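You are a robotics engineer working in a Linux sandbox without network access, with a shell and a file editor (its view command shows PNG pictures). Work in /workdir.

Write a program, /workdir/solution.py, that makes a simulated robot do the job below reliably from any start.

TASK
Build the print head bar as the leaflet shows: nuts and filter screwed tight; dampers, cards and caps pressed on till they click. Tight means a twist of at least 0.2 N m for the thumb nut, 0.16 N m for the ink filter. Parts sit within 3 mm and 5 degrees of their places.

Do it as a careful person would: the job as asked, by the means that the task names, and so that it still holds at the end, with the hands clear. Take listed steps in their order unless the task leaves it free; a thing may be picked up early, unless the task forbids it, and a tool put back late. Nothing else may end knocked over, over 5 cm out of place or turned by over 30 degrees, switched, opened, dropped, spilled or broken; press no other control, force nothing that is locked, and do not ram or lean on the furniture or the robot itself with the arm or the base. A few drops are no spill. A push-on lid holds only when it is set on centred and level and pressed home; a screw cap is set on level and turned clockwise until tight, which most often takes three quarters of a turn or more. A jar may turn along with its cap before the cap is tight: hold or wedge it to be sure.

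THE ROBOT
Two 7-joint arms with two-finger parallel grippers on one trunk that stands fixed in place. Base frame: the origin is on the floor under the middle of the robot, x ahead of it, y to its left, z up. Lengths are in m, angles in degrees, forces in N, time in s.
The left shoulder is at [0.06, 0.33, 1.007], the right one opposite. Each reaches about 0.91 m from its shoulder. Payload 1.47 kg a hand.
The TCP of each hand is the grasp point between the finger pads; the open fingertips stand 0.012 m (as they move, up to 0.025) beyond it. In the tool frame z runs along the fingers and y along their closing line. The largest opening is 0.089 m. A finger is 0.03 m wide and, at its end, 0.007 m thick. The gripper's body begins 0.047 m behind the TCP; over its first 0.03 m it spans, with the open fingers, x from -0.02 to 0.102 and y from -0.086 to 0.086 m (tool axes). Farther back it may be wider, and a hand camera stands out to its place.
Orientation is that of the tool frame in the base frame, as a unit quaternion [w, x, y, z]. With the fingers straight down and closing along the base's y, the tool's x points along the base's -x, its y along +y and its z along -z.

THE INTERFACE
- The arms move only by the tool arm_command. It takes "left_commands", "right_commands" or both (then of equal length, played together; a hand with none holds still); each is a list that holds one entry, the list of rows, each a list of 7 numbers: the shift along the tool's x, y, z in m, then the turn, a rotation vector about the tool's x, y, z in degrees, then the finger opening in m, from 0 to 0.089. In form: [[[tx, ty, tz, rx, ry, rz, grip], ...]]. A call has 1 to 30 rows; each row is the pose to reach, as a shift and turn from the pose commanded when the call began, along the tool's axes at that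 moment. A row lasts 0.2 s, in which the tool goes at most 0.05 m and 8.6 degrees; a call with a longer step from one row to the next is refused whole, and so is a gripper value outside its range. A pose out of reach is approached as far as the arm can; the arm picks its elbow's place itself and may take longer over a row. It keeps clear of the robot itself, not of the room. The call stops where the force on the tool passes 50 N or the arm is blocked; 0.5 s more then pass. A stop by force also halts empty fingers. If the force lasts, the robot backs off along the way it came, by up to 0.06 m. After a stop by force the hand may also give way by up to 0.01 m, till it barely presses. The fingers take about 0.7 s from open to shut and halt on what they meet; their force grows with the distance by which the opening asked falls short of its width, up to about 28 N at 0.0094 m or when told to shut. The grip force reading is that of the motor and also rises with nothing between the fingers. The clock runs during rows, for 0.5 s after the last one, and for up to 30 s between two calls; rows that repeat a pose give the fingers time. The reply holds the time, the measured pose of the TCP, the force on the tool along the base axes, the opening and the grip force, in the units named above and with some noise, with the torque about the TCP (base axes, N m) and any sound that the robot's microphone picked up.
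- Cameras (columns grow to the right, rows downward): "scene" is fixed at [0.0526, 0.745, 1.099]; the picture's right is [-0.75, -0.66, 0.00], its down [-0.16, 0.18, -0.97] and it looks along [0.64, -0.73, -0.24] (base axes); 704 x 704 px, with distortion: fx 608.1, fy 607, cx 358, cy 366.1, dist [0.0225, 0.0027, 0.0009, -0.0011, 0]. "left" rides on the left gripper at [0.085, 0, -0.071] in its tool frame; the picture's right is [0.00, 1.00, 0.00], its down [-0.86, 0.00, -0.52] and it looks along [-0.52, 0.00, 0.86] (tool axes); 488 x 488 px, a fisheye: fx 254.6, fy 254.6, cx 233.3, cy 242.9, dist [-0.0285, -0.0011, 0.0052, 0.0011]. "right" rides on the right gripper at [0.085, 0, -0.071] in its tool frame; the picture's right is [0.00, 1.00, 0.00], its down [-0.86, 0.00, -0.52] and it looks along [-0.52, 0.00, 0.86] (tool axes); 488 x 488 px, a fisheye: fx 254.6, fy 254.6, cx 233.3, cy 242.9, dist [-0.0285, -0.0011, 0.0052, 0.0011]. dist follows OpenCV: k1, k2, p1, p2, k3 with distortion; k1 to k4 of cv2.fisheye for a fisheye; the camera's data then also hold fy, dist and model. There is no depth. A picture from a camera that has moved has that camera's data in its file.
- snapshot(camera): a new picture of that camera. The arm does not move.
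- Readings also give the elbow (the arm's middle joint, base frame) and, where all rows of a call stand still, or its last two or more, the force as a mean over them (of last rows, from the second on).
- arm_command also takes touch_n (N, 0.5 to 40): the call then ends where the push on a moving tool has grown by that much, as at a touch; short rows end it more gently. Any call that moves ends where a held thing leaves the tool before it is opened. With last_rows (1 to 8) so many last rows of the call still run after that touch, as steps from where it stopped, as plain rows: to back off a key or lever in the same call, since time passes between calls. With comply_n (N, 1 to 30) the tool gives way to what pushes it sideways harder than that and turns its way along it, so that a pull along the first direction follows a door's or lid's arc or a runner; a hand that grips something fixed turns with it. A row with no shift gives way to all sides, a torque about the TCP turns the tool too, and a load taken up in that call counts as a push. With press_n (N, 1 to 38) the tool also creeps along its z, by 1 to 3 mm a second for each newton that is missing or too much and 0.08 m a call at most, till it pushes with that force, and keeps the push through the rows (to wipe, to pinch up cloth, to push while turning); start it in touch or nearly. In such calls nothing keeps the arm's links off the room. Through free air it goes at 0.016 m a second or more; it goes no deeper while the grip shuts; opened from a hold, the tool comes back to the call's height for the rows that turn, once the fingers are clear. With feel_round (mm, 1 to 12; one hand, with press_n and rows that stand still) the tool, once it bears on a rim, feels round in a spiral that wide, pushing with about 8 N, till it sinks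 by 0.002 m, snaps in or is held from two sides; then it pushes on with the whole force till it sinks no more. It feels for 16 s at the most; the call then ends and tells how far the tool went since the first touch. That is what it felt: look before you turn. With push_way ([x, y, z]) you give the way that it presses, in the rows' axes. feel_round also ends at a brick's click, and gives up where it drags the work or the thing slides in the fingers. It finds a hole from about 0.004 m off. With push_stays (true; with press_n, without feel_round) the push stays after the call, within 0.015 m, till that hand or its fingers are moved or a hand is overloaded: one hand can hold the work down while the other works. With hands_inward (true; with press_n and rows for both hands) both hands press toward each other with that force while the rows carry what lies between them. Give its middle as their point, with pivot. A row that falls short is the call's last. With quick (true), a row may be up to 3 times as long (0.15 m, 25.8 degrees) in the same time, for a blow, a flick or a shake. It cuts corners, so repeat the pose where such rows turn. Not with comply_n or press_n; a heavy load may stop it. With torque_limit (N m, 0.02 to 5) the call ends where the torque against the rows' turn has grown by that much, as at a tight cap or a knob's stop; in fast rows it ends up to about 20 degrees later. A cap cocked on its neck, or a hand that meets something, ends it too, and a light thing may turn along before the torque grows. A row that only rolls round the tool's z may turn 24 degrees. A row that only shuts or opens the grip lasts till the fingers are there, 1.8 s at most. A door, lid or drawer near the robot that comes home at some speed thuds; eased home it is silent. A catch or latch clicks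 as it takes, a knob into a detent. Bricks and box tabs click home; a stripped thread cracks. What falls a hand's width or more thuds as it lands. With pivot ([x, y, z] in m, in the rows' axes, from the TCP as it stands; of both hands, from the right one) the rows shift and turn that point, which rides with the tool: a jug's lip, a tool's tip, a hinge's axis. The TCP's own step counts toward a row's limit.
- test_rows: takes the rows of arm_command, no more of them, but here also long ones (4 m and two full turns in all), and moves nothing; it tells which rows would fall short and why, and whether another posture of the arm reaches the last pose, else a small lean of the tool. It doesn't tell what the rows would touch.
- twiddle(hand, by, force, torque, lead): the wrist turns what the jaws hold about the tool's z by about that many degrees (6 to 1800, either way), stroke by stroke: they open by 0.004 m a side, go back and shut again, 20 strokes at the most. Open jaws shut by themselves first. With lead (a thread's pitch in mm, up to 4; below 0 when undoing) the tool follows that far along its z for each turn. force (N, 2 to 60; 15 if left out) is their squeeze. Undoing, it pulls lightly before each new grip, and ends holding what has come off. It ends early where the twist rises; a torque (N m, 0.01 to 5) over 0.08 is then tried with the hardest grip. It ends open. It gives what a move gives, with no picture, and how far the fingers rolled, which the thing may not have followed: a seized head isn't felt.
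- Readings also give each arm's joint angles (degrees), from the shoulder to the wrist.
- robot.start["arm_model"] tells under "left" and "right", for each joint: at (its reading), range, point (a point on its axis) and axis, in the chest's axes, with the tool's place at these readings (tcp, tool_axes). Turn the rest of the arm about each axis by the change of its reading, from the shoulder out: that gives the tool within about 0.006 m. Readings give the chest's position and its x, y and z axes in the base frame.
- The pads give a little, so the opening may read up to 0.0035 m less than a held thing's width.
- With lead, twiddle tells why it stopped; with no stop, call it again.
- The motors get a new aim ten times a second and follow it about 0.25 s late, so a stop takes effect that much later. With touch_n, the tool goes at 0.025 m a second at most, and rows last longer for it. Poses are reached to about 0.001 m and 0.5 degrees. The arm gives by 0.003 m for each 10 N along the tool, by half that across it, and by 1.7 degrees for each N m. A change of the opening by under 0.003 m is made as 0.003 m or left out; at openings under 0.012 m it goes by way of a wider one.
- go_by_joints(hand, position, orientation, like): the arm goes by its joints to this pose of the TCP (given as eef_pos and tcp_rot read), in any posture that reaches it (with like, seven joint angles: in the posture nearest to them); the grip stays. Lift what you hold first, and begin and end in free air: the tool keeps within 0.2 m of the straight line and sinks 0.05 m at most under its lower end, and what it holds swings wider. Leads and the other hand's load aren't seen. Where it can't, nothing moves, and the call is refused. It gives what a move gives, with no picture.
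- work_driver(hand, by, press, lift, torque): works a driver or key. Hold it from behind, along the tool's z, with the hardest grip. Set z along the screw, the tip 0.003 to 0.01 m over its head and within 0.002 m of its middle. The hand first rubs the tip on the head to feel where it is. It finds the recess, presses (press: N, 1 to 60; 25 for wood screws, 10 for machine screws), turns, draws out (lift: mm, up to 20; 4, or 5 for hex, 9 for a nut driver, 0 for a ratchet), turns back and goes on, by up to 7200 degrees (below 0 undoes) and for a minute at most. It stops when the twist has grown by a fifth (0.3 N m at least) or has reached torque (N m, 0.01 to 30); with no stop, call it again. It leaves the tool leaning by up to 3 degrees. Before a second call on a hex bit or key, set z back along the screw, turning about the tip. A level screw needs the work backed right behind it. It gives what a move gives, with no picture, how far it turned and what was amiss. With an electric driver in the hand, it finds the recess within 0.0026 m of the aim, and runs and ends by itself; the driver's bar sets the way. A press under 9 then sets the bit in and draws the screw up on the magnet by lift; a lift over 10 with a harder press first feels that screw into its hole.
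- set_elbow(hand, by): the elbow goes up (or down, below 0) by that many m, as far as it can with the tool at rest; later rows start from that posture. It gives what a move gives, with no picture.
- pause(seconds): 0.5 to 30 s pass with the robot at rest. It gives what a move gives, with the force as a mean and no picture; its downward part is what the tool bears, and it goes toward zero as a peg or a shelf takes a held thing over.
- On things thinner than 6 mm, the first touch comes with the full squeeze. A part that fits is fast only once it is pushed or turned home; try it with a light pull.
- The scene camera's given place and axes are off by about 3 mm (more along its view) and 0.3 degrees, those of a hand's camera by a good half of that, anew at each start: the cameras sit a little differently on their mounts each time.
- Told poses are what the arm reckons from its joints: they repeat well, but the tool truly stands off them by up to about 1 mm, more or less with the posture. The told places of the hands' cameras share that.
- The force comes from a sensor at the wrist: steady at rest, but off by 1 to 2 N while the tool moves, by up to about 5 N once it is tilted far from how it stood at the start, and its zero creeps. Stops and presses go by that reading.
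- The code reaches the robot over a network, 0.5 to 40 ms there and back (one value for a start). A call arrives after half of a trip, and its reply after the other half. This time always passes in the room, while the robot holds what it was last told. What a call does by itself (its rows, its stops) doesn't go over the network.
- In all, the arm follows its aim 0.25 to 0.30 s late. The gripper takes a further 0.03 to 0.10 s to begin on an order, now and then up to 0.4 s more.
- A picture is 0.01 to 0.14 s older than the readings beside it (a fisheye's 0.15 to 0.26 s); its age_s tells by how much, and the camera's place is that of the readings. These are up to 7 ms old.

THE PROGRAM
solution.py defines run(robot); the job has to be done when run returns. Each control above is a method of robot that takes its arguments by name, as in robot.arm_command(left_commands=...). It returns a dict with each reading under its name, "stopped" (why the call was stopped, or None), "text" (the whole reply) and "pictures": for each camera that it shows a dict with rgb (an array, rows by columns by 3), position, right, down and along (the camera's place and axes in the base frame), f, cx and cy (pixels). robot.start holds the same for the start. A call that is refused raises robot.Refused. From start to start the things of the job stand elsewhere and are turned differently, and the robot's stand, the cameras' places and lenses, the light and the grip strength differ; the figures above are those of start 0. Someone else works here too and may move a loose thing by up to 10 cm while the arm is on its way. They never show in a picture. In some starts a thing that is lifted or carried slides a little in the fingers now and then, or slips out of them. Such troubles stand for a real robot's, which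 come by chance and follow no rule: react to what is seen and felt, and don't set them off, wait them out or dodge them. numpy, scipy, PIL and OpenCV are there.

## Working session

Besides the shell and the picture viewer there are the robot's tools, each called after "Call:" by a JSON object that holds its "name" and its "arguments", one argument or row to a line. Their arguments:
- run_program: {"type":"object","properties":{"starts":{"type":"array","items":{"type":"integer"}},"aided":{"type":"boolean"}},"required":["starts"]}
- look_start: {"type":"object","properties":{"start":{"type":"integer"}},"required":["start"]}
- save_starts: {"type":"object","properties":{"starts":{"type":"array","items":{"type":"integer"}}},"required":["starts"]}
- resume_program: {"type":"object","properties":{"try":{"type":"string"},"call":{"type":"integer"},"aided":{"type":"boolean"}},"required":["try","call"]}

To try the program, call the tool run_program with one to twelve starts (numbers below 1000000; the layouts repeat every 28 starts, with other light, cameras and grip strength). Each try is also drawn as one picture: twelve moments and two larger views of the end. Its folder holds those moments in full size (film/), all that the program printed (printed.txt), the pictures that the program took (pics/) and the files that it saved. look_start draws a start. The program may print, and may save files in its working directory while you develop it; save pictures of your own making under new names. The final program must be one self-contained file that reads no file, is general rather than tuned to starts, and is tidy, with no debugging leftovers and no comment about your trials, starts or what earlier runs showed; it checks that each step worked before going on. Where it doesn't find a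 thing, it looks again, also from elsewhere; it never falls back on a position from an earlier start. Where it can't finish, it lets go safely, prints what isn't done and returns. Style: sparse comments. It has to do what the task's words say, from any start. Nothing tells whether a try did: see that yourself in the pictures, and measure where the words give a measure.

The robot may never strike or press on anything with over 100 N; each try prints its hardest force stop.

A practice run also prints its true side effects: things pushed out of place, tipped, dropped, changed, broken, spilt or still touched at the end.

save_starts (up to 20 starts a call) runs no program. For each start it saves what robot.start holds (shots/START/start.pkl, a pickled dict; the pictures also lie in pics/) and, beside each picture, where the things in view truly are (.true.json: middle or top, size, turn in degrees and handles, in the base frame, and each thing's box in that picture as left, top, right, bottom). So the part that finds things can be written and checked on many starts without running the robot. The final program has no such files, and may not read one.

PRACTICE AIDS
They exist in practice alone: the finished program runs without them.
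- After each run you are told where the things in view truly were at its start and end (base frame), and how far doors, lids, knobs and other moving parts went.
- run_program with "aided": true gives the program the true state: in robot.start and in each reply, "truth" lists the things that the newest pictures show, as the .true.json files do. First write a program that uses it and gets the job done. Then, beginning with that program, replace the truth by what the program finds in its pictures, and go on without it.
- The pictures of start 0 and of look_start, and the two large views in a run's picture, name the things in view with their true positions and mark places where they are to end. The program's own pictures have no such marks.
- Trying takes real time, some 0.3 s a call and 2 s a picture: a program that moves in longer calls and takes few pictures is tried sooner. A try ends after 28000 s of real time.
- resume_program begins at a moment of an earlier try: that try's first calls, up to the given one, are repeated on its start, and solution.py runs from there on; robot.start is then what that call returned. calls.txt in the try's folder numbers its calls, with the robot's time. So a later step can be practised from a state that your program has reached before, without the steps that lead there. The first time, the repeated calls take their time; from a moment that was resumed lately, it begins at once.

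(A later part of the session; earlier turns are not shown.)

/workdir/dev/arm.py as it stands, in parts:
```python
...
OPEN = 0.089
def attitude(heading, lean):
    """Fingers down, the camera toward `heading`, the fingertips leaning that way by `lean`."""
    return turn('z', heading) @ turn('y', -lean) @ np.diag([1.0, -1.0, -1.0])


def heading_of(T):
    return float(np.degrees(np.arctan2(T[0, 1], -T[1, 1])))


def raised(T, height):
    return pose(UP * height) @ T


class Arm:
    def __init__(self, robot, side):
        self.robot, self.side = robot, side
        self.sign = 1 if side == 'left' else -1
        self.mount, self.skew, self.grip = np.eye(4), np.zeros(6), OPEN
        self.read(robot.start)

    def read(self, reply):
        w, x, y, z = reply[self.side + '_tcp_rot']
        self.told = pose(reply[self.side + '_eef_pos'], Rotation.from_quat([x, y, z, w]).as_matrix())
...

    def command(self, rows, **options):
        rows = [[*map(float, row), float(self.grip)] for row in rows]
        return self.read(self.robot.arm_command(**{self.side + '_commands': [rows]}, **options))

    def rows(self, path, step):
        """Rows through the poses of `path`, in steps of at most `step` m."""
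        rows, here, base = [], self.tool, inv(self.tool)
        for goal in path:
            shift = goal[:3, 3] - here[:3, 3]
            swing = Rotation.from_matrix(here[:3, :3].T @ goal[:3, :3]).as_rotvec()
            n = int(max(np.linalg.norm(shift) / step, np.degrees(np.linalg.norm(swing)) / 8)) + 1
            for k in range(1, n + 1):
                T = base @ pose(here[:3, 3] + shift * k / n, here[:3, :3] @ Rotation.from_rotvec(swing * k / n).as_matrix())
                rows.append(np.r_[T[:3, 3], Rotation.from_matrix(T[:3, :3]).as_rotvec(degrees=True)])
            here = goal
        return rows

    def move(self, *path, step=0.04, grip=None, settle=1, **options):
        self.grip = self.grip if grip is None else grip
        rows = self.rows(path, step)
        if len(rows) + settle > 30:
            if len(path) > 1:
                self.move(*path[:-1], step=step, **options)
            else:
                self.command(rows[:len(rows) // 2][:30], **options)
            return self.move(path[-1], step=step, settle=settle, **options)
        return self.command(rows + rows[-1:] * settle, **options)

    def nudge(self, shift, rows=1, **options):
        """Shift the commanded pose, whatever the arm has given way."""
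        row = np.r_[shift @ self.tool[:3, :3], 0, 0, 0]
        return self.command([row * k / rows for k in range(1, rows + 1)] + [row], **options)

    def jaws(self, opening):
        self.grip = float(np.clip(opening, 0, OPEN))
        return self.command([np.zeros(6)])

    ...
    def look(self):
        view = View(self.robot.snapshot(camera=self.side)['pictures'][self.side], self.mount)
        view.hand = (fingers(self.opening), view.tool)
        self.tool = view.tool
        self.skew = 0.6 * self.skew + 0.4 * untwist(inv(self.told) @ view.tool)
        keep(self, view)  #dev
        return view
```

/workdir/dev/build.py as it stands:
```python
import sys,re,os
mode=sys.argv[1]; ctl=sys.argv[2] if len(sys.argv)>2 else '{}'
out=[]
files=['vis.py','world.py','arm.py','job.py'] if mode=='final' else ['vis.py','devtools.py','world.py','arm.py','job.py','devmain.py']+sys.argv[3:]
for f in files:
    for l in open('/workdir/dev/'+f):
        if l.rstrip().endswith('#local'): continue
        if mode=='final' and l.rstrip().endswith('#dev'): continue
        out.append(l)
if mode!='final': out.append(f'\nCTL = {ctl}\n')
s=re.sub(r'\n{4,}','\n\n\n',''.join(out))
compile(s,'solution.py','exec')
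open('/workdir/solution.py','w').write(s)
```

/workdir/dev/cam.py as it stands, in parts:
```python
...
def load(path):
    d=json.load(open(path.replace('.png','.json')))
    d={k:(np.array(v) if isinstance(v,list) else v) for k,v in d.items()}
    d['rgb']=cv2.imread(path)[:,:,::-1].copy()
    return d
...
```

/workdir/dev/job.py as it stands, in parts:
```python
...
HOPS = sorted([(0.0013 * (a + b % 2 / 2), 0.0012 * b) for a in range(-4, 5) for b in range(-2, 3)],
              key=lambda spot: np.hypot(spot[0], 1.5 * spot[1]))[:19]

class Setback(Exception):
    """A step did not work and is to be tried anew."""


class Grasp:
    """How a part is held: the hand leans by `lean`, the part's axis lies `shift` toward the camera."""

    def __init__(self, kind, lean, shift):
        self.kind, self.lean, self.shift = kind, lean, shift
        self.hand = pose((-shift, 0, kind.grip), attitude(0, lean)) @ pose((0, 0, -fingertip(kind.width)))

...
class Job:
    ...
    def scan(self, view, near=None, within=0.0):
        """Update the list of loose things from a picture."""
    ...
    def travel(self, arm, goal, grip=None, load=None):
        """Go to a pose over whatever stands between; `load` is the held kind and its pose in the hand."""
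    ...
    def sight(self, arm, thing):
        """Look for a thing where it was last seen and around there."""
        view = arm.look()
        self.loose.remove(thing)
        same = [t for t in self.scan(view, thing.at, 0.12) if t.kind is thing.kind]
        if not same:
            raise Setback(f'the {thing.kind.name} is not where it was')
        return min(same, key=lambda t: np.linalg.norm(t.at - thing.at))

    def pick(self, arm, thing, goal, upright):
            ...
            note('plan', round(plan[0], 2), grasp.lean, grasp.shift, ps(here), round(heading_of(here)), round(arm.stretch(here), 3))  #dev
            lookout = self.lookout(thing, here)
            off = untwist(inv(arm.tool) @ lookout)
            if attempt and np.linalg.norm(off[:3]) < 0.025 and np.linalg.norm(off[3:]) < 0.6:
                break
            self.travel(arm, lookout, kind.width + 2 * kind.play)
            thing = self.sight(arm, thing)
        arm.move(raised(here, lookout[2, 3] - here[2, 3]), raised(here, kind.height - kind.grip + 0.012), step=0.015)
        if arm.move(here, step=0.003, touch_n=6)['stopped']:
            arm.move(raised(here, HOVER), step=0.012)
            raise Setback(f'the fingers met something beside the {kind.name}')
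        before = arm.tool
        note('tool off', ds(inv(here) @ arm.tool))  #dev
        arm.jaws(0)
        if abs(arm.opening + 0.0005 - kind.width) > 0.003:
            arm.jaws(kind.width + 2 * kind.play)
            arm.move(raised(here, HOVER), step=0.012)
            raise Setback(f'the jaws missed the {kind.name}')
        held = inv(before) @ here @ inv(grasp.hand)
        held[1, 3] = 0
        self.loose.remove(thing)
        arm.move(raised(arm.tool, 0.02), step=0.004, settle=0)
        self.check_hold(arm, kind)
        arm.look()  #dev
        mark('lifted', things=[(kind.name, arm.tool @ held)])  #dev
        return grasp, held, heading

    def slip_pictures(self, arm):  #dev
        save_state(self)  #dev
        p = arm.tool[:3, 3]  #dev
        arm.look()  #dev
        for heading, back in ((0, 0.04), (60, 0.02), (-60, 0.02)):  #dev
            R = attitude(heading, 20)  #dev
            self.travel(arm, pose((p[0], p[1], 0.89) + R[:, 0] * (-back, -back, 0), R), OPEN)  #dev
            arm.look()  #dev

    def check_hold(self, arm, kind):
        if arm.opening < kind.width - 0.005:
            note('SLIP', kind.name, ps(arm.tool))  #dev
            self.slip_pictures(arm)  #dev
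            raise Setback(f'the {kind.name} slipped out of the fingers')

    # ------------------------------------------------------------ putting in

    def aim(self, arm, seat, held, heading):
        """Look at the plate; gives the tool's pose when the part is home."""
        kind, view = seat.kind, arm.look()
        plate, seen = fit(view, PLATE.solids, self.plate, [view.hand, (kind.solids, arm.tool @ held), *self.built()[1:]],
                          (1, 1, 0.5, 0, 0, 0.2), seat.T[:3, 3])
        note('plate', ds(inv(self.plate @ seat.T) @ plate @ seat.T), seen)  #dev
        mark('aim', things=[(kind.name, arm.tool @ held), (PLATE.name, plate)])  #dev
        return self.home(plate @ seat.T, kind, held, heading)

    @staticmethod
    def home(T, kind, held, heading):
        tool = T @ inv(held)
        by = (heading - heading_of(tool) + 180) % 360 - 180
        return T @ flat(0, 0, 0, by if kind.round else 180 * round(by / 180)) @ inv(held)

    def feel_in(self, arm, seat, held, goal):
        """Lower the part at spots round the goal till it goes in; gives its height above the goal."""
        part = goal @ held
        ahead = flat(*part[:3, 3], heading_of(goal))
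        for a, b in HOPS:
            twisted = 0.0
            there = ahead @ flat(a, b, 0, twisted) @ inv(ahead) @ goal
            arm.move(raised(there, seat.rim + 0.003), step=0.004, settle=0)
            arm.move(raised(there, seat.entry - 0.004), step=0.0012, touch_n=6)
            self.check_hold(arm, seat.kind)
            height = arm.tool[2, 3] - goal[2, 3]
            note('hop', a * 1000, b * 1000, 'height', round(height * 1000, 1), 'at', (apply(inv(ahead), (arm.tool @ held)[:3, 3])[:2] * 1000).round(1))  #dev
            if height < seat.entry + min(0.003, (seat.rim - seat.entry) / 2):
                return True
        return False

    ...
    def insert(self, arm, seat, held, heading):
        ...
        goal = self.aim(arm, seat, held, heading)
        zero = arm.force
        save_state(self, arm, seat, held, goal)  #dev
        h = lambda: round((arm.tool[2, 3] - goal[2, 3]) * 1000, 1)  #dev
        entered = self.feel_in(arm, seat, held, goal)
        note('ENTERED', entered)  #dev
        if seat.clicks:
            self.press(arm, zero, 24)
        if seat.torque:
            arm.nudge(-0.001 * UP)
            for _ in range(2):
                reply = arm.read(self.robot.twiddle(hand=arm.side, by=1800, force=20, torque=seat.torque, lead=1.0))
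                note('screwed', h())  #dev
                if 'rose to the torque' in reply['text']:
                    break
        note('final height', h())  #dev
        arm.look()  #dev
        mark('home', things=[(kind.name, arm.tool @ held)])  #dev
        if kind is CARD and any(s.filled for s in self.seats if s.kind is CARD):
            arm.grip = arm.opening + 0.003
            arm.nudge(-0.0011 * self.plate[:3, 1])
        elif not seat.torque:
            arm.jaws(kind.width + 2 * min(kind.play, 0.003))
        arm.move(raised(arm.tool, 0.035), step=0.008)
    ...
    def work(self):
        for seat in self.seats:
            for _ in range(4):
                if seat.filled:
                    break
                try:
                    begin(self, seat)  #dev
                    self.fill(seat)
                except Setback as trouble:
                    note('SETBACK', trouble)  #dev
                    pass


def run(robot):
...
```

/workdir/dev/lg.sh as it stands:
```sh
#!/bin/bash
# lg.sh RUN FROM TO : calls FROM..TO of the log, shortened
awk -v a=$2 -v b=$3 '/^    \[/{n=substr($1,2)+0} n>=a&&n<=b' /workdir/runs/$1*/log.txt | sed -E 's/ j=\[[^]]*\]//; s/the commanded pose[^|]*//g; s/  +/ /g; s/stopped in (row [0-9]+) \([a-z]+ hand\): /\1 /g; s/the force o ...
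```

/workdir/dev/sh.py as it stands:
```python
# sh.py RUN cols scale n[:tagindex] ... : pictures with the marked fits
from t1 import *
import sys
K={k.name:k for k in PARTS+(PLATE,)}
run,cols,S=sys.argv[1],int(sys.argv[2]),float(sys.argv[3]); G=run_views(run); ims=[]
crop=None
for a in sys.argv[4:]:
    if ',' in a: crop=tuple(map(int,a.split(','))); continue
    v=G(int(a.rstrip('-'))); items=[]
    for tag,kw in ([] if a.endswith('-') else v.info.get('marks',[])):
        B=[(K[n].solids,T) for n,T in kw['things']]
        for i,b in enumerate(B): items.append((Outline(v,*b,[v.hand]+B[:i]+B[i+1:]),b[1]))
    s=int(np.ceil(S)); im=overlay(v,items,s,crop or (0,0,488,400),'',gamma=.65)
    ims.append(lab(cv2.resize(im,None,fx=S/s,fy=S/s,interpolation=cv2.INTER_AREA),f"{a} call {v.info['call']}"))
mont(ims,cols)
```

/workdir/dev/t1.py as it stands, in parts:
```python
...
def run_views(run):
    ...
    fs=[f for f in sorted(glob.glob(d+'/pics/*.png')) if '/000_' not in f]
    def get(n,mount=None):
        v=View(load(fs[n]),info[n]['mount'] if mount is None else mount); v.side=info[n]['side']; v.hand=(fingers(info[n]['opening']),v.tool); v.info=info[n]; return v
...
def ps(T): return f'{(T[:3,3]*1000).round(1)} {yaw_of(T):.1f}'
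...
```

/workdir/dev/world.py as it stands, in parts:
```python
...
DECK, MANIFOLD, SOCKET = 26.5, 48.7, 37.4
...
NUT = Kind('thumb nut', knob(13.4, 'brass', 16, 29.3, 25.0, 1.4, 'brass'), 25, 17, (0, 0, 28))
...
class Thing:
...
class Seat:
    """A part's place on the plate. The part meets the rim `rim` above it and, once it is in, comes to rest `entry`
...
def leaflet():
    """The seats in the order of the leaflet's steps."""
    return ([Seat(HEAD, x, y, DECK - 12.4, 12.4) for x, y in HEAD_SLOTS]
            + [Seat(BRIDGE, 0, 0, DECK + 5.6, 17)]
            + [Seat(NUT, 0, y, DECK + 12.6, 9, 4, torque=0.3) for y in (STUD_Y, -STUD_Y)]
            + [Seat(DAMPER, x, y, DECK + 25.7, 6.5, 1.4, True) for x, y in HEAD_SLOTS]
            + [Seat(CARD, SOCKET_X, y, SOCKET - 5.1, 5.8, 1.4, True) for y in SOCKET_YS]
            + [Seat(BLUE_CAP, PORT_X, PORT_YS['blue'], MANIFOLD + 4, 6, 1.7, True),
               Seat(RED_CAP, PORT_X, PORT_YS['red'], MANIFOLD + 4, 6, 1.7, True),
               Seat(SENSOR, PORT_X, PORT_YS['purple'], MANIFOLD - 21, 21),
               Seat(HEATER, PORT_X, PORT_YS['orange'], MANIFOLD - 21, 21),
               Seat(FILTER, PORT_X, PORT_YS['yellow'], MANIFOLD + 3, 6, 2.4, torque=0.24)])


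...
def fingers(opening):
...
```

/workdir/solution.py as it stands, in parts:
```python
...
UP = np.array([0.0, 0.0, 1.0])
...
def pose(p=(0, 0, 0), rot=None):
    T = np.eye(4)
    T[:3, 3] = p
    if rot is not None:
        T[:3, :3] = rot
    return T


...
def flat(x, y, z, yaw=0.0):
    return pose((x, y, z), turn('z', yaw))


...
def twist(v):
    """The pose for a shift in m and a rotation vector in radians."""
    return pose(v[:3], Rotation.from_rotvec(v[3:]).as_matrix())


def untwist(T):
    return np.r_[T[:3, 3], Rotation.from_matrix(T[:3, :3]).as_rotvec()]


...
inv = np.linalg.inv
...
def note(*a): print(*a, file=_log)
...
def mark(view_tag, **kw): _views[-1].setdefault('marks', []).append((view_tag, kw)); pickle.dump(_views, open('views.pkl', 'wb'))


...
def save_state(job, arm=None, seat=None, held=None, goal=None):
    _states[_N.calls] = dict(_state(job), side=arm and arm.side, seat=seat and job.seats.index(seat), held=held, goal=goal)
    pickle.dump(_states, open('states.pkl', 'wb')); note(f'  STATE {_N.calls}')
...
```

```bash
cd /workdir/dev; ./lg.sh 015_start2 154 215 250
```

```text
 [155] t=268.9 l p=[579.2 399.5 959.7] F=[0.2 0.4 0.6] M=[-0.07, 0.06, 0.0] w=88.7 g=0.1 
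 [156] t=270.0 r p=[690.6 -2.4 856.7] F=[ 0.5 -0.5 0.1] M=[0.07, 0.06, 0.01] w=20.3 g=0.0 
==== seat 5 thumb nut t=270.0
 STATE 156
plan 0.0 0 0 [542. 242.6 781.7] yaw -180.0 tilt 0.0 0 0.41
 [157] t=273.4 r p=[ 576.4 -400.5 957.9] F=[ 0.5 -0.3 0. ] M=[0.04, 0.06, 0.0] w=20.3 g=0.0 
 [158] t=275.4 l p=[476.9 242.6 839.1] F=[0.3 0.3 0.4] M=[-0.07, 0.04, 0.02] w=39.1 g=0.2 
 [159] t=276.4 l p=[477.3 242.8 838.1] F=[-0.1 0.5 0.6] M=[-0.09, -0.01, 0.03] w=39.1 g=0.1 
 [160] picture 0
 scan: thumb nut [539.3 241.8] -0 q0.97; ink damper [605.2 200.5] -0 q0.94; ink damper [521.3 283.6] 0 q0.92; thumb nut [526.9 350.7] 0 q0.91
plan 0.0 0 0 [539.3 241.8 781.7] yaw -180.0 tilt 0.0 0 0.41
 [161] t=279.1 l p=[539.3 242.2 806.3] F=[0.3 0.3 0.4] M=[-0.06, 0.05, 0.03] w=39.1 g=0.1 
 [162] t=281.7 l p=[539.5 241.4 781.6] F=[0.2 0.4 0.3] M=[-0.08, 0.03, 0.03] w=39.1 g=0.0 
tool off [0.12 0.4 0.11] [ 0.2 -0.4 -0. ]
 [163] t=282.9 l p=[539.6 241.4 781.6] F=[0.1 0.6 0.3] M=[-0.08, 0.01, 0.03] w=24.9 g=22.7 
 [164] t=284.7 l p=[539.4 241.3 802.1] F=[ 0.1 0.5 -0.4] M=[-0.1, 0.02, 0.02] w=24.9 g=22.8 
 [165] picture 1
 [166] t=285.9 l p=[539.2 241.5 849. ] F=[ 0.2 0.4 -0.2] M=[-0.08, 0.03, 0.02] w=24.9 g=22.7 
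 [167] t=287.7 l p=[689.8 115.3 849.9] F=[ 0. 0.4 -0.6] M=[-0.08, -0.01, 0.02] w=24.9 g=22.6 
 [168] t=288.9 l p=[690. 116.4 835.9] F=[ 0. 0.3 -0.2] M=[-0.06, -0.01, 0.03] w=24.9 g=22.8 
 [169] picture 2
plate [-0.18 0.77 0.39] [-0. -0. 0.] 0.85
 STATE 169
 [170] t=289.8 l p=[689.8 116.4 832.6] F=[0.3 0.3 0. ] M=[-0.07, 0.04, 0.03] w=24.9 g=23.3 
 [171] t=291.4 l p=[689.5 117. 827.7] F=[0.8 0.2 0.2] M=[-0.05, 0.1, 0.02] w=24.9 g=22.7 row 5 TOUCH; 
hop 0.0 0.0 height 7.1 at [-0.2 0.3]
 [172] t=292.7 l p=[689. 117. 833.1] F=[ 0.4 0.7 -0.2] M=[-0.11, 0.05, 0.02] w=24.9 g=23.0 
 [173] t=294.4 l p=[689.2 117. 827.9] F=[0.5 0.5 0.8] M=[-0.03, 0.01, 0.04] w=24.9 g=23.1 row 6 TOUCH; 
hop -1.3 0.0 height 7.3 at [-0.5 0.2]
 [174] t=296.3 l p=[690.5 116.9 833.1] F=[ 0.2 0.3 -0.3] M=[-0.06, 0.03, 0.02] w=24.9 g=22.9 
 [175] t=298.0 l p=[690. 117. 828.] F=[-2.4 1.5 1.2] M=[-0.02, 0.11, 0.01] w=24.9 g=23.2 row 6 TOUCH; 
hop 1.3 0.0 height 7.4 at [0.2 0.2]
 [176] t=299.2 l p=[689.5 115.1 832.1] F=[-0.1 0.5 -0.9] M=[-0.09, 0.0, 0.03] w=24.9 g=23.3 
 [177] t=301.1 l p=[690.1 116.9 828.5] F=[0.1 0.9 0.4] M=[-0.02, 0.02, 0.0] w=24.9 g=23.2 row 7 TOUCH; 
hop -0.65 -1.2 height 7.9 at [0.5 0.1]
 [178] t=302.1 l p=[688.4 115.9 832.4] F=[ 0.3 0.6 -0.3] M=[-0.12, 0.05, 0.03] w=24.9 g=22.9 
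 [179] t=304.2 l p=[689.9 117.1 828.8] F=[0.4 0. 0.5] M=[-0.01, 0.05, 0.03] w=24.9 g=23.1 row 8 TOUCH; 
hop -0.65 1.2 height 8.2 at [0.3 0.3]
 [180] t=305.2 l p=[689.7 115.5 832.5] F=[ 0.5 0.1 -0.3] M=[-0.03, 0.07, 0.02] w=24.9 g=23.1 
 [181] t=307.2 l p=[690.2 116.3 829.1] F=[0.1 0.6 0.4] M=[-0.04, 0.09, 0.03] w=24.9 g=23.4 row 7 TOUCH; 
hop 0.65 -1.2 height 8.5 at [ 0.3 -0.2]
 [182] t=308.0 l p=[690.6 117. 832.6] F=[ 0.3 0.3 -0.1] M=[-0.07, 0.04, 0.02] w=24.9 g=23.7 
 [183] t=310.2 l p=[690.2 117.3 828.8] F=[ 0.3 -0.2 1. ] M=[-0.1, 0.06, 0.03] w=24.9 g=23.5 row 9 TOUCH; 
hop 0.65 1.2 height 8.2 at [0.6 0.5]
 [184] t=311.4 l p=[687.3 116.6 832.5] F=[ 0.6 0.3 -0.2] M=[-0.06, 0.09, 0.02] w=24.9 g=22.5 
 [185] t=313.4 l p=[687.5 116.6 830. ] F=[0.6 0.1 1.2] M=[-0.06, 0.03, 0.02] w=24.9 g=23.3 row 8 TOUCH; 
hop -2.6 0.0 height 9.4 at [-2.1 -0.2]
 [186] t=314.4 l p=[690. 116.8 830.6] F=[-3.5 0.3 -0.8] M=[-0.04, 0.25, 0.02] w=24.9 g=22.9 
 [187] t=316.2 l p=[690.8 116.6 829.3] F=[-2.9 0.6 1. ] M=[-0.04, 0.17, 0.02] w=24.9 g=22.5 row 6 TOUCH; 
hop 2.6 0.0 height 8.7 at [ 0.7 -0.2]
 [188] t=318.0 l p=[689.7 116.1 831.3] F=[ 0.3 0.2 -0.3] M=[-0.06, 0.05, 0.03] w=24.9 g=23.2 
 [189] t=319.4 l p=[689.4 116.9 829.6] F=[1.9 2.3 0.1] M=[-0.06, 0.04, 0.03] w=24.9 g=22.7 row 4 TOUCH; 
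hop -1.95 -1.2 height 9.0 at [ 0.2 -0.1]
 [190] t=320.2 l p=[689.1 116.9 829.7] F=[ 9.4 -0.1 -5.1] M=[-0.19, -0.11, 0.02] w=24.9 g=22.2 
 [191] t=322.3 l p=[687.5 116.9 830.6] F=[ 1.6 -0.2 0.5] M=[-0.06, -0.01, 0.02] w=24.9 g=22.9 row 8 TOUCH; 
hop -1.95 1.2 height 10.0 at [-2.6 0.4]
 [192] t=323.3 l p=[689.1 116.5 831. ] F=[-3.5 2. -0.2] M=[-0.01, 0.22, 0.02] w=24.9 g=23.0 
 [193] t=324.9 l p=[689.6 116.6 830.1] F=[-3.4 1.3 2. ] M=[-0.07, 0.17, 0.02] w=24.9 g=22.9 row 5 TOUCH; 
hop 1.95 -1.2 height 9.5 at [-0.3 -0.2]
 [194] t=325.7 l p=[690. 116.6 830.2] F=[-6.6 1. 0.2] M=[-0.04, 0.25, 0.03] w=24.9 g=22.9 
 [195] t=327.2 l p=[691. 116.7 830.8] F=[0.6 0.5 0. ] M=[-0.1, 0.0, 0.02] w=24.9 g=23.0 row 5 TOUCH; 
hop 1.95 1.2 height 10.2 at [1.2 0.1]
 [196] t=328.1 l p=[689.2 113.6 832.4] F=[ 0.6 0.3 -0.1] M=[-0.06, 0.1, 0.03] w=24.9 g=22.9 
 [197] t=330.0 l p=[691.3 114.1 830.9] F=[1.4 1.4 0.8] M=[-0.01, 0.01, 0.02] w=24.9 g=22.4 row 7 TOUCH; 
hop 0.0 -2.4 height 10.3 at [ 1.5 -2.5]
 [198] t=331.1 l p=[688.2 119.1 832.3] F=[ 0. -0.2 -0.2] M=[0.01, 0.0, 0.02] w=24.9 g=23.4 
 [199] t=333.2 l p=[689.8 117. 830.3] F=[ 1.6 -1.9 -0.3] M=[-0.06, 0.02, 0.01] w=24.9 g=22.5 row 7 TOUCH; 
hop 0.0 2.4 height 9.7 at [0.2 0.2]
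 [200] t=334.1 l p=[687.7 117.2 830.4] F=[ 9.5 -2.9 -4.4] M=[-0.21, -0.35, 0.01] w=24.9 g=22.5 
 [201] t=336.5 l p=[687.8 117.2 830.4] F=[ 4.7 -0.8 -0.2] M=[-0.03, 0.05, 0.0] w=24.9 g=23.1 row 9 TOUCH; 
hop -3.25 -1.2 height 9.8 at [-1.8 0.4]
 [202] t=337.3 l p=[686.6 117.6 830.5] F=[ 9.8 -2.7 -5.5] M=[-0.12, -0.13, 0.03] w=24.9 g=23.1 
 [203] t=339.5 l p=[686.4 117.7 830.5] F=[ 3. -1.1 0.3] M=[-0.03, 0.08, 0.03] w=24.9 g=23.0 row 9 TOUCH; 
hop -3.25 1.2 height 9.9 at [-3.6 0.9]
 [204] t=340.5 l p=[686.7 117.5 830.5] F=[-9.9 3. 2.2] M=[-0.13, 0.24, 0.0] w=24.9 g=22.8 
 [205] t=341.8 l p=[686.9 117.5 830.4] F=[-0.1 0.3 0. ] M=[-0.05, 0.02, 0.01] w=24.9 g=23.1 row 4 TOUCH; 
hop 3.25 -1.2 height 9.8 at [-3.7 1. ]
 [206] t=342.8 l p=[687. 117.5 830.4] F=[-14.3 2.8 3.4] M=[0.03, 0.32, 0.05] w=24.9 g=23.6 
 [207] t=344.4 l p=[688.7 117.9 829.8] F=[-0.3 0.4 0.8] M=[-0.05, 0.02, 0.01] w=24.9 g=22.7 row 5 TOUCH; 
hop 3.25 1.2 height 9.2 at [-1.7 1.2]
ENTERED False
 [208] t=345.4 l p=[688.7 117.9 829.8] F=[-0.6 0.5 2.7] M=[-0.04, 0.04, 0.01] w=24.9 g=23.0 
 [209] t=407.4 l p=[686.4 118.9 826.7] F=[0.4 0.7 0.6] M=[-0.12, 0.06, 0.02] w=38.0 g=0.1 fingers rolled: 1090.0 | strokes: 7
screwed 6.1
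 [210] t=467.8 l p=[686.2 118.8 825.3] F=[0.4 0.4 0.4] M=[-0.07, 0.05, 0.03] w=38.0 g=0.0 fingers rolled: 900.0 | strokes: 6
screwed 4.7
final height 4.7
 [211] picture 3
 [212] t=469.6 l p=[685.8 117.8 860.7] F=[0.3 0.6 0.7] M=[-0.11, 0.04, 0.02] w=0.0 g=17.9 
 [213] picture 4
==== seat 6 thumb nut t=469.6
 STATE 213
plan 0.0 0 0 [526.9 350.7 781.7] yaw -180.0 tilt 0.0 0 0.39
 [214] t=471.7 l p=[660.8 144.3 859.5] F=[0.9 0.1 0.7] M=[-0.04, 0.13, 0.04] w=38.9 g=0.1 left hand out of reach, approached as far as the arm can: row 6 (row 6: joint 7 at its end (1 is at the shoulder); short by 0.00 m and 8.0 degrees)
 [215] t=472.5 l p=[660.6 143.8 859.3] F=[0.3 0.5 0.8] M=[-0.1, 0.05, 0.03] w=38.9 g=0.1 left hand out of reach, approached as far as the arm can: row 1 (row 1: joint 7 at its end (1 is at the shoulder); short by 0.01 m and 6.0 degrees)
```

```bash
cd /workdir/dev; grep -E "^    \[(208|209|210|212|214)\]" /workdir/runs/015_start2/log.txt | cut -c1-220; grep -E "^    \[(62[0-9]|63[0-9])\]" /workdir/runs/014_start2/log.txt | cut -c1-260 | tail -8; python3 - <<'E'
import pickle
s=pickle.load(open('/workdir/shots/2/start.pkl','rb'))
print([ (j['range']) for j in s['arm_model']['left']['joints']] if 'joints' in s['arm_model']['left'] else s['arm_model']['left'])
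print(s.keys())
E
python3 sh.py 015_start2 4 0.8 1 2 3 4
```

```text
    [208] t=345.4 l p=[688.7 117.9 829.8] F=[-0.6  0.5  2.7] M=[-0.04, 0.04, 0.01] w=24.9 g=23.0 j=[17 48  2 69 -2 64 20]  
    [209] t=407.4 l p=[686.4 118.9 826.7] F=[0.4 0.7 0.6] M=[-0.12, 0.06, 0.02] w=38.0 g=0.1 j=[  -1   52   33   69  -28   67 -157]  fingers rolled: 1090.0 | strokes: 7
    [210] t=467.8 l p=[686.2 118.8 825.3] F=[0.4 0.4 0.4] M=[-0.07, 0.05, 0.03] w=38.0 g=0.0 j=[  -1   52   32   70  -28   67 -158]  fingers rolled: 900.0 | strokes: 6
    [212] t=469.6 l p=[685.8 117.8 860.7] F=[0.3 0.6 0.7] M=[-0.11, 0.04, 0.02] w=0.0 g=17.9 j=[  -1   50   33   67  -27   71 -158]  
    [214] t=471.7 l p=[660.8 144.3 859.5] F=[0.9 0.1 0.7] M=[-0.04, 0.13, 0.04] w=38.9 g=0.1 j=[ -25   82   97   77  -89  102 -175]  left hand out of reach, approached as far as the arm can: row 6 (row 6: joint 7 at its 
    [632] t=882.8 l p=[550.5  -0.7 802.1] F=[0.3 0.7 0.6] M=[-0.1, 0.03, 0.04] w=28.7 g=23.2 j=[  4  41  37  96 -29  53  52]  
    [633] t=884.2 l p=[549.4  -0.6 865.8] F=[0.3 0.8 0.6] M=[-0.11, 0.03, 0.04] w=28.7 g=22.8 j=[  2  35  39  94 -24  60  49]  
    [634] t=885.6 l p=[631.4  83.6 865.7] F=[0.3 0.8 0.6] M=[-0.12, 0.02, 0.03] w=28.7 g=22.6 j=[ -4  41  37  84 -26  64  38]  
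    [635] t=886.8 l p=[631.   82.9 844. ] F=[0.5 0.7 0.6] M=[-0.1, 0.06, 0.04] w=28.7 g=23.2 j=[ -4  42  36  85 -27  61  38]  
    [636] picture 205
    [637] t=887.9 l p=[630.9  84.2 844.4] F=[0.5 0.7 0.3] M=[-0.11, 0.06, 0.04] w=28.7 g=22.5 j=[ -4  42  36  86 -27  61  38]  
    [638] picture 206
    [639] t=889.0 l p=[631.   84.3 844.3] F=[0.3 0.7 0.6] M=[-0.1, 0.02, 0.05] w=28.7 g=23.3 j=[ -4  42  36  86 -27  61  38]  
{'at': [37.28, -23.12, -15.98, 124.57, -6.37, 77.8, -156.16], 'range': [[-175.0, 175.0], [-116.0, 118.0], [-175.0, 175.0], [-3.0, 181.0], [-175.0, 175.0], [-95.0, 178.0], [-175.0, 175.0]], 'point': [[0.06, 0.33, 0.0], [0.06, 0.33, 0.0], [-0.0315, 0.3997, 0.2695], [0.0142, 0.3831, 0.2893], [0.3387, 0.2489, 0.2923], [0.3387, 0.2489, 0.2923], [0.4082, 0.2181, 0.1953]], 'axis': [[0.0, 0.0, -1.0], [0.6057, 0.7957, 0.0], [0.3124, -0.2378, -0.9197], [0.3808, 0.9183, -0.1081], [-0.8939, 0.3955, 0.2111], [0.4047, 0.9145, 0.0004], [-0.0003, -0.0003, 1.0]], 'slides': [False, False, False, False, False, False, False], 'tcp': [0.4082, 0.2182, 0.0455], 'tool_axes': [[-1.0, 0.0006, -0.0003], [0.0006, 1.0, 0.0003], [0.0003, 0.0003, -1.0]]}
dict_keys(['stopped', 'text', 'clock', 'left_eef_pos', 'left_tcp_rot', 'left_ft_force', 'left_wrist_torque', 'left_opening', 'left_gripper_force', 'left_joint angles', 'left_elbow', 'right_eef_pos', 'right_tcp_rot', 'right_ft_force', 'right_wrist_torque', 'right_opening', 'right_gripper_force', 'right_joint angles', 'right_elbow', 'chest position', 'chest axes', 'pictures', 'arm_model'])
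```

View /workdir/v/m.png

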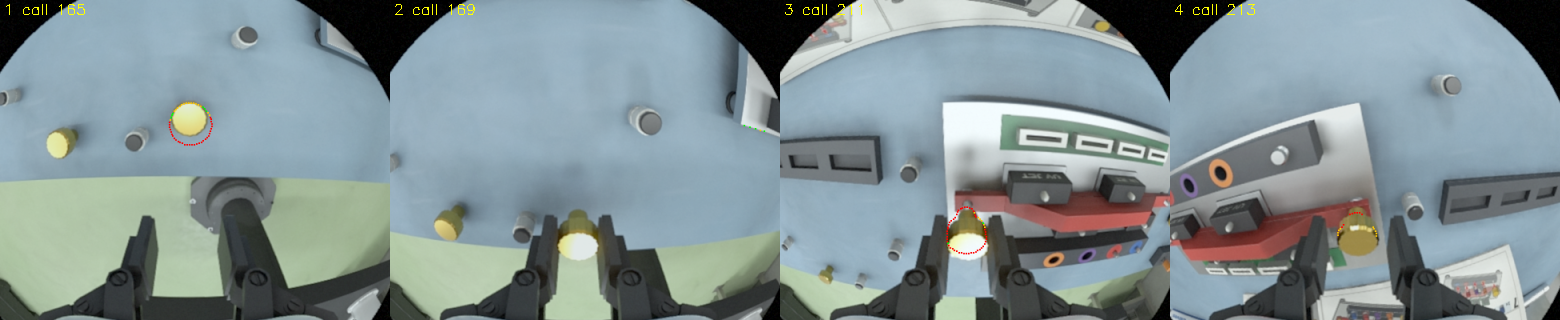

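```bash
cd /workdir/dev; python3 - <<'E'
s=open('t1.py').read()
s=s.replace("    def get(n,mount=None):","    if len(fs)==len(info)+1: fs=fs[1:]\n    def get(n,mount=None):")
open('t1.py','w').write(s)

s=open('arm.py').read()
a=s.index('    def command(self'); b=s.index('    def nudge')
s=s[:a]+'''    def command(self, rows, **options):
        rows = [[*map(float, row), float(self.grip)] for row in rows]
        reply = self.read(self.robot.arm_command(**{self.side + '_commands': [rows]}, **options))
        if self.load and self.opening < self.load.kind.width - 0.005:
            raise Slip(f'the {self.load.kind.name} slipped out of the fingers')
        return reply

    def move(self, *path, step=0.04, grip=None, settle=1, **options):
        """Go through the poses of `path` in rows of at most `step` m; tells whether the call was stopped."""
        self.grip = self.grip if grip is None else grip
        poses = [self.tool]
        for goal in path:
            here = poses[-1]
            shift, swing = goal[:3, 3] - here[:3, 3], untwist(inv(here) @ goal)[3:]
            n = int(max(np.linalg.norm(shift) / step, np.degrees(np.linalg.norm(swing)) / 8)) + 1
            poses += [pose(shift * k / n) @ here @ twist(np.r_[0, 0, 0, swing * k / n]) for k in range(1, n + 1)]
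        poses += poses[-1:] * settle
        for k in range(0, len(poses) - 1, 30):
            rows = [untwist(inv(poses[k]) @ T) * (1, 1, 1, *[180 / np.pi] * 3) for T in poses[k + 1:k + 31]]
            if self.command(rows, **options)['stopped']:
                return True
        return False

    def roll(self, degrees):
        n = int(abs(degrees) / 23) + 1
        self.command([(0, 0, 0, 0, 0, degrees * k / n) for k in range(1, n + 1)])

'''+s[b:]
s=s.replace('''class Arm:
''','''class Setback(Exception):
    """A step did not work and is to be tried anew."""


class Slip(Setback):
    """The held part has left the fingers."""


class Arm:
''')
s=s.replace("self.mount, self.skew, self.grip = np.eye(4), np.zeros(6), OPEN","self.mount, self.skew, self.grip, self.load = np.eye(4), np.zeros(6), OPEN, None")
open('arm.py','w').write(s)

s=open('world.py').read()
s=s.replace("Seat(NUT, 0, y, DECK + 12.6, 9, 4, torque=0.3)","Seat(NUT, 0, y, DECK + 12.6, 11, 7.3, torque=0.28)").replace("torque=0.24","torque=0.23")
open('world.py','w').write(s)

s=open('job.py').read()
s=s.replace('''class Setback(Exception):
    """A step did not work and is to be tried anew."""


''','')
s=s.replace("touch_n=6)['stopped']:","touch_n=6):")
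a=s.index('    def slip_pictures'); b=s.index('    # ------------------------------------------------------------ putting in')
s=s[:a]+'''    def slip_pictures(self, arm):  #dev
        note('SLIP', arm.load.kind.name, ps(arm.tool))  #dev
        arm.load = None  #dev
        save_state(self)  #dev
        p = arm.tool[:3, 3]  #dev
        arm.look()  #dev
        for heading, back in ((0, 0.04), (60, 0.02), (-60, 0.02)):  #dev
            R = attitude(heading, 20)  #dev
            self.travel(arm, pose((p[0], p[1], 0.89) + R[:, 0] * (back, back, 0) * -1, R), OPEN)  #dev
            view = arm.look()  #dev
        self.scan(view)  #dev

'''+s[b:]
s=s.replace("        self.loose.remove(thing)\n        arm.move(raised(arm.tool, 0.02), step=0.004, settle=0)\n        self.check_hold(arm, kind)\n","        self.loose.remove(thing)\n        arm.load = Thing(kind, held)\n        arm.move(raised(arm.tool, 0.02), step=0.004, settle=0)\n")
s=s.replace("            self.check_hold(arm, seat.kind)\n","").replace("        self.check_hold(arm, kind)\n","")
s=s.replace('''            arm.move(raised(there, seat.rim + 0.003), step=0.004, settle=0)
''','''            over = raised(there, max(seat.rim, height) + 0.003)
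            if a or b:
                arm.move(raised(arm.tool, over[2, 3] - arm.tool[2, 3]), step=0.004, settle=0)
            arm.move(over, step=0.004, settle=0)
''')
s=s.replace("        ahead = flat(*part[:3, 3], heading_of(goal))\n","        ahead, height = flat(*part[:3, 3], heading_of(goal)), 0.0\n")
s=s.replace("        for a, b in HOPS:","        for a, b in HOPS[:7 if seat.torque or seat.clicks else 19] + HOPS[:1]:")
a=s.index("        if seat.torque:\n            arm.nudge"); b=s.index("        note('final height'")
s=s[:a]+'''        wrist, arm.load = arm.joints[6], None
        if seat.torque:
            arm.nudge(-0.001 * UP)
            for _ in range(5):
                reply = arm.read(self.robot.twiddle(hand=arm.side, by=1800, force=20, torque=seat.torque, lead=1.0))
                arm.grip = arm.opening
                note('screwed', h())  #dev
                if 'rose to the torque' in reply['text']:
                    break
'''+s[b:]
s=s.replace('''        arm.look()  #dev
        mark('left\'''','''        if seat.torque:
            arm.roll(arm.joints[6] - wrist)
        arm.look()  #dev
        mark('left\'''')
s=s.replace("        arm.jaws(kind.width + 2 * kind.play)\n        arm.move(raised(arm.tool, 0.035), step=0.008)\n        self.loose.append","        arm.load = None\n        arm.jaws(kind.width + 2 * kind.play)\n        arm.move(raised(arm.tool, 0.035), step=0.008)\n        self.loose.append")
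s=s.replace('''                    note('SETBACK', trouble)  #dev
''','''                    note('SETBACK', trouble)  #dev
                    if isinstance(trouble, Slip): self.slip_pictures(self.busy)  #dev
                    if 'in sight' in str(trouble) and not any(t.kind is seat.kind for t in self.loose): break  #dev
''')
s=s.replace("        return self.home(plate @ seat.T, kind, held, heading)\n","        if seen > 0.5:\n            self.plate = plate\n        return self.home(plate @ seat.T, kind, held, heading)\n")
s=s.replace("(1, 1, 0.5, 0, 0, 0.2), seat.T[:3, 3])","(2, 2, 0.3, 0, 0, 0.5), seat.T[:3, 3], (8, 5, 3, 2))")
open('job.py','w').write(s)
E
python3 build.py dev "dict(resume=('014_start2',154),until=8)"; python3 -m pyflakes /workdir/solution.py
```

```text
python3.13: No module named pyflakes
```

Call:
{"name": "resume_program", "arguments": {
  "try": "014_start2",
  "call": 154
}}

```text
start 2: the program ran to its end; ended at 550 s after 95 calls; force stops 0; side effects: none; picture: runs/016_start2/film.png
truly, at the start (base frame, m): print head middle [0.736, 0.424, 0.768], turned -95.0 degrees; print head middle [0.729, 0.358, 0.768], turned -95.0 degrees; print head middle [0.723, 0.293, 0.768], turned -95.0 degrees; print head middle [0.717, 0.227, 0.768], turned -95.0 degrees; clamp bridge middle [0.523, -0.037, 0.757], turned -91.0 degrees; ink heater middle [0.534, -0.283, 0.768], turned -95.0 degrees; level sensor middle [0.529, -0.339, 0.766], turned -95.0 degrees; ink damper middle [0.583, 0.424, 0.752], turned -59.0 degrees; ink damper middle [0.521, 0.285, 0.752], turned -57.0 degrees; ink damper middle [0.707, 0.166, 0.752], turned -91.0 degrees; ink damper middle [0.606, 0.201, 0.752], turned -116.0 degrees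; thumb nut middle [0.527, 0.353, 0.755], turned -90.0 degrees; thumb nut middle [0.539, 0.243, 0.755], turned -100.0 degrees; driver card middle [0.712, -0.266, 0.77], turned -59.0 degrees; driver card middle [0.736, -0.308, 0.77], turned -59.0 degrees; driver card middle [0.761, -0.349, 0.77], turned -59.0 degrees
truly, at the end (base frame, m): print head middle [0.672, 0.022, 0.776], turned -90.0 degrees; print head middle [0.672, -0.066, 0.776], turned -90.0 degrees; print head middle [0.707, 0.065, 0.776], turned -90.0 degrees; print head middle [0.708, -0.022, 0.776], turned -90.0 degrees; clamp bridge middle [0.69, 0.0, 0.789], turned -90.0 degrees; ink heater middle [0.534, -0.283, 0.768], turned -95.0 degrees; level sensor middle [0.529, -0.339, 0.766], turned -95.0 degrees; ink damper middle [0.583, 0.424, 0.752], turned -59.0 degrees; ink damper middle [0.521, 0.285, 0.752], turned -57.0 degrees; ink damper middle [0.708, -0.022, 0.805], turned -121.0 degrees; ink damper middle [0.606, 0.201, 0.752], turned -116.0 degrees; thumb nut middle [0.503, -0.077, 0.755], turned 34.0 degrees; thumb nut middle [0.69, 0.118, 0.795], turned -122.0 degrees; driver card middle [0.712, -0.266, 0.77], turned -59.0 degrees; driver card middle [0.736, -0.308, 0.77], turned -59.0 degrees; driver card middle [0.761, -0.349, 0.77], turned -59.0 degrees
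```

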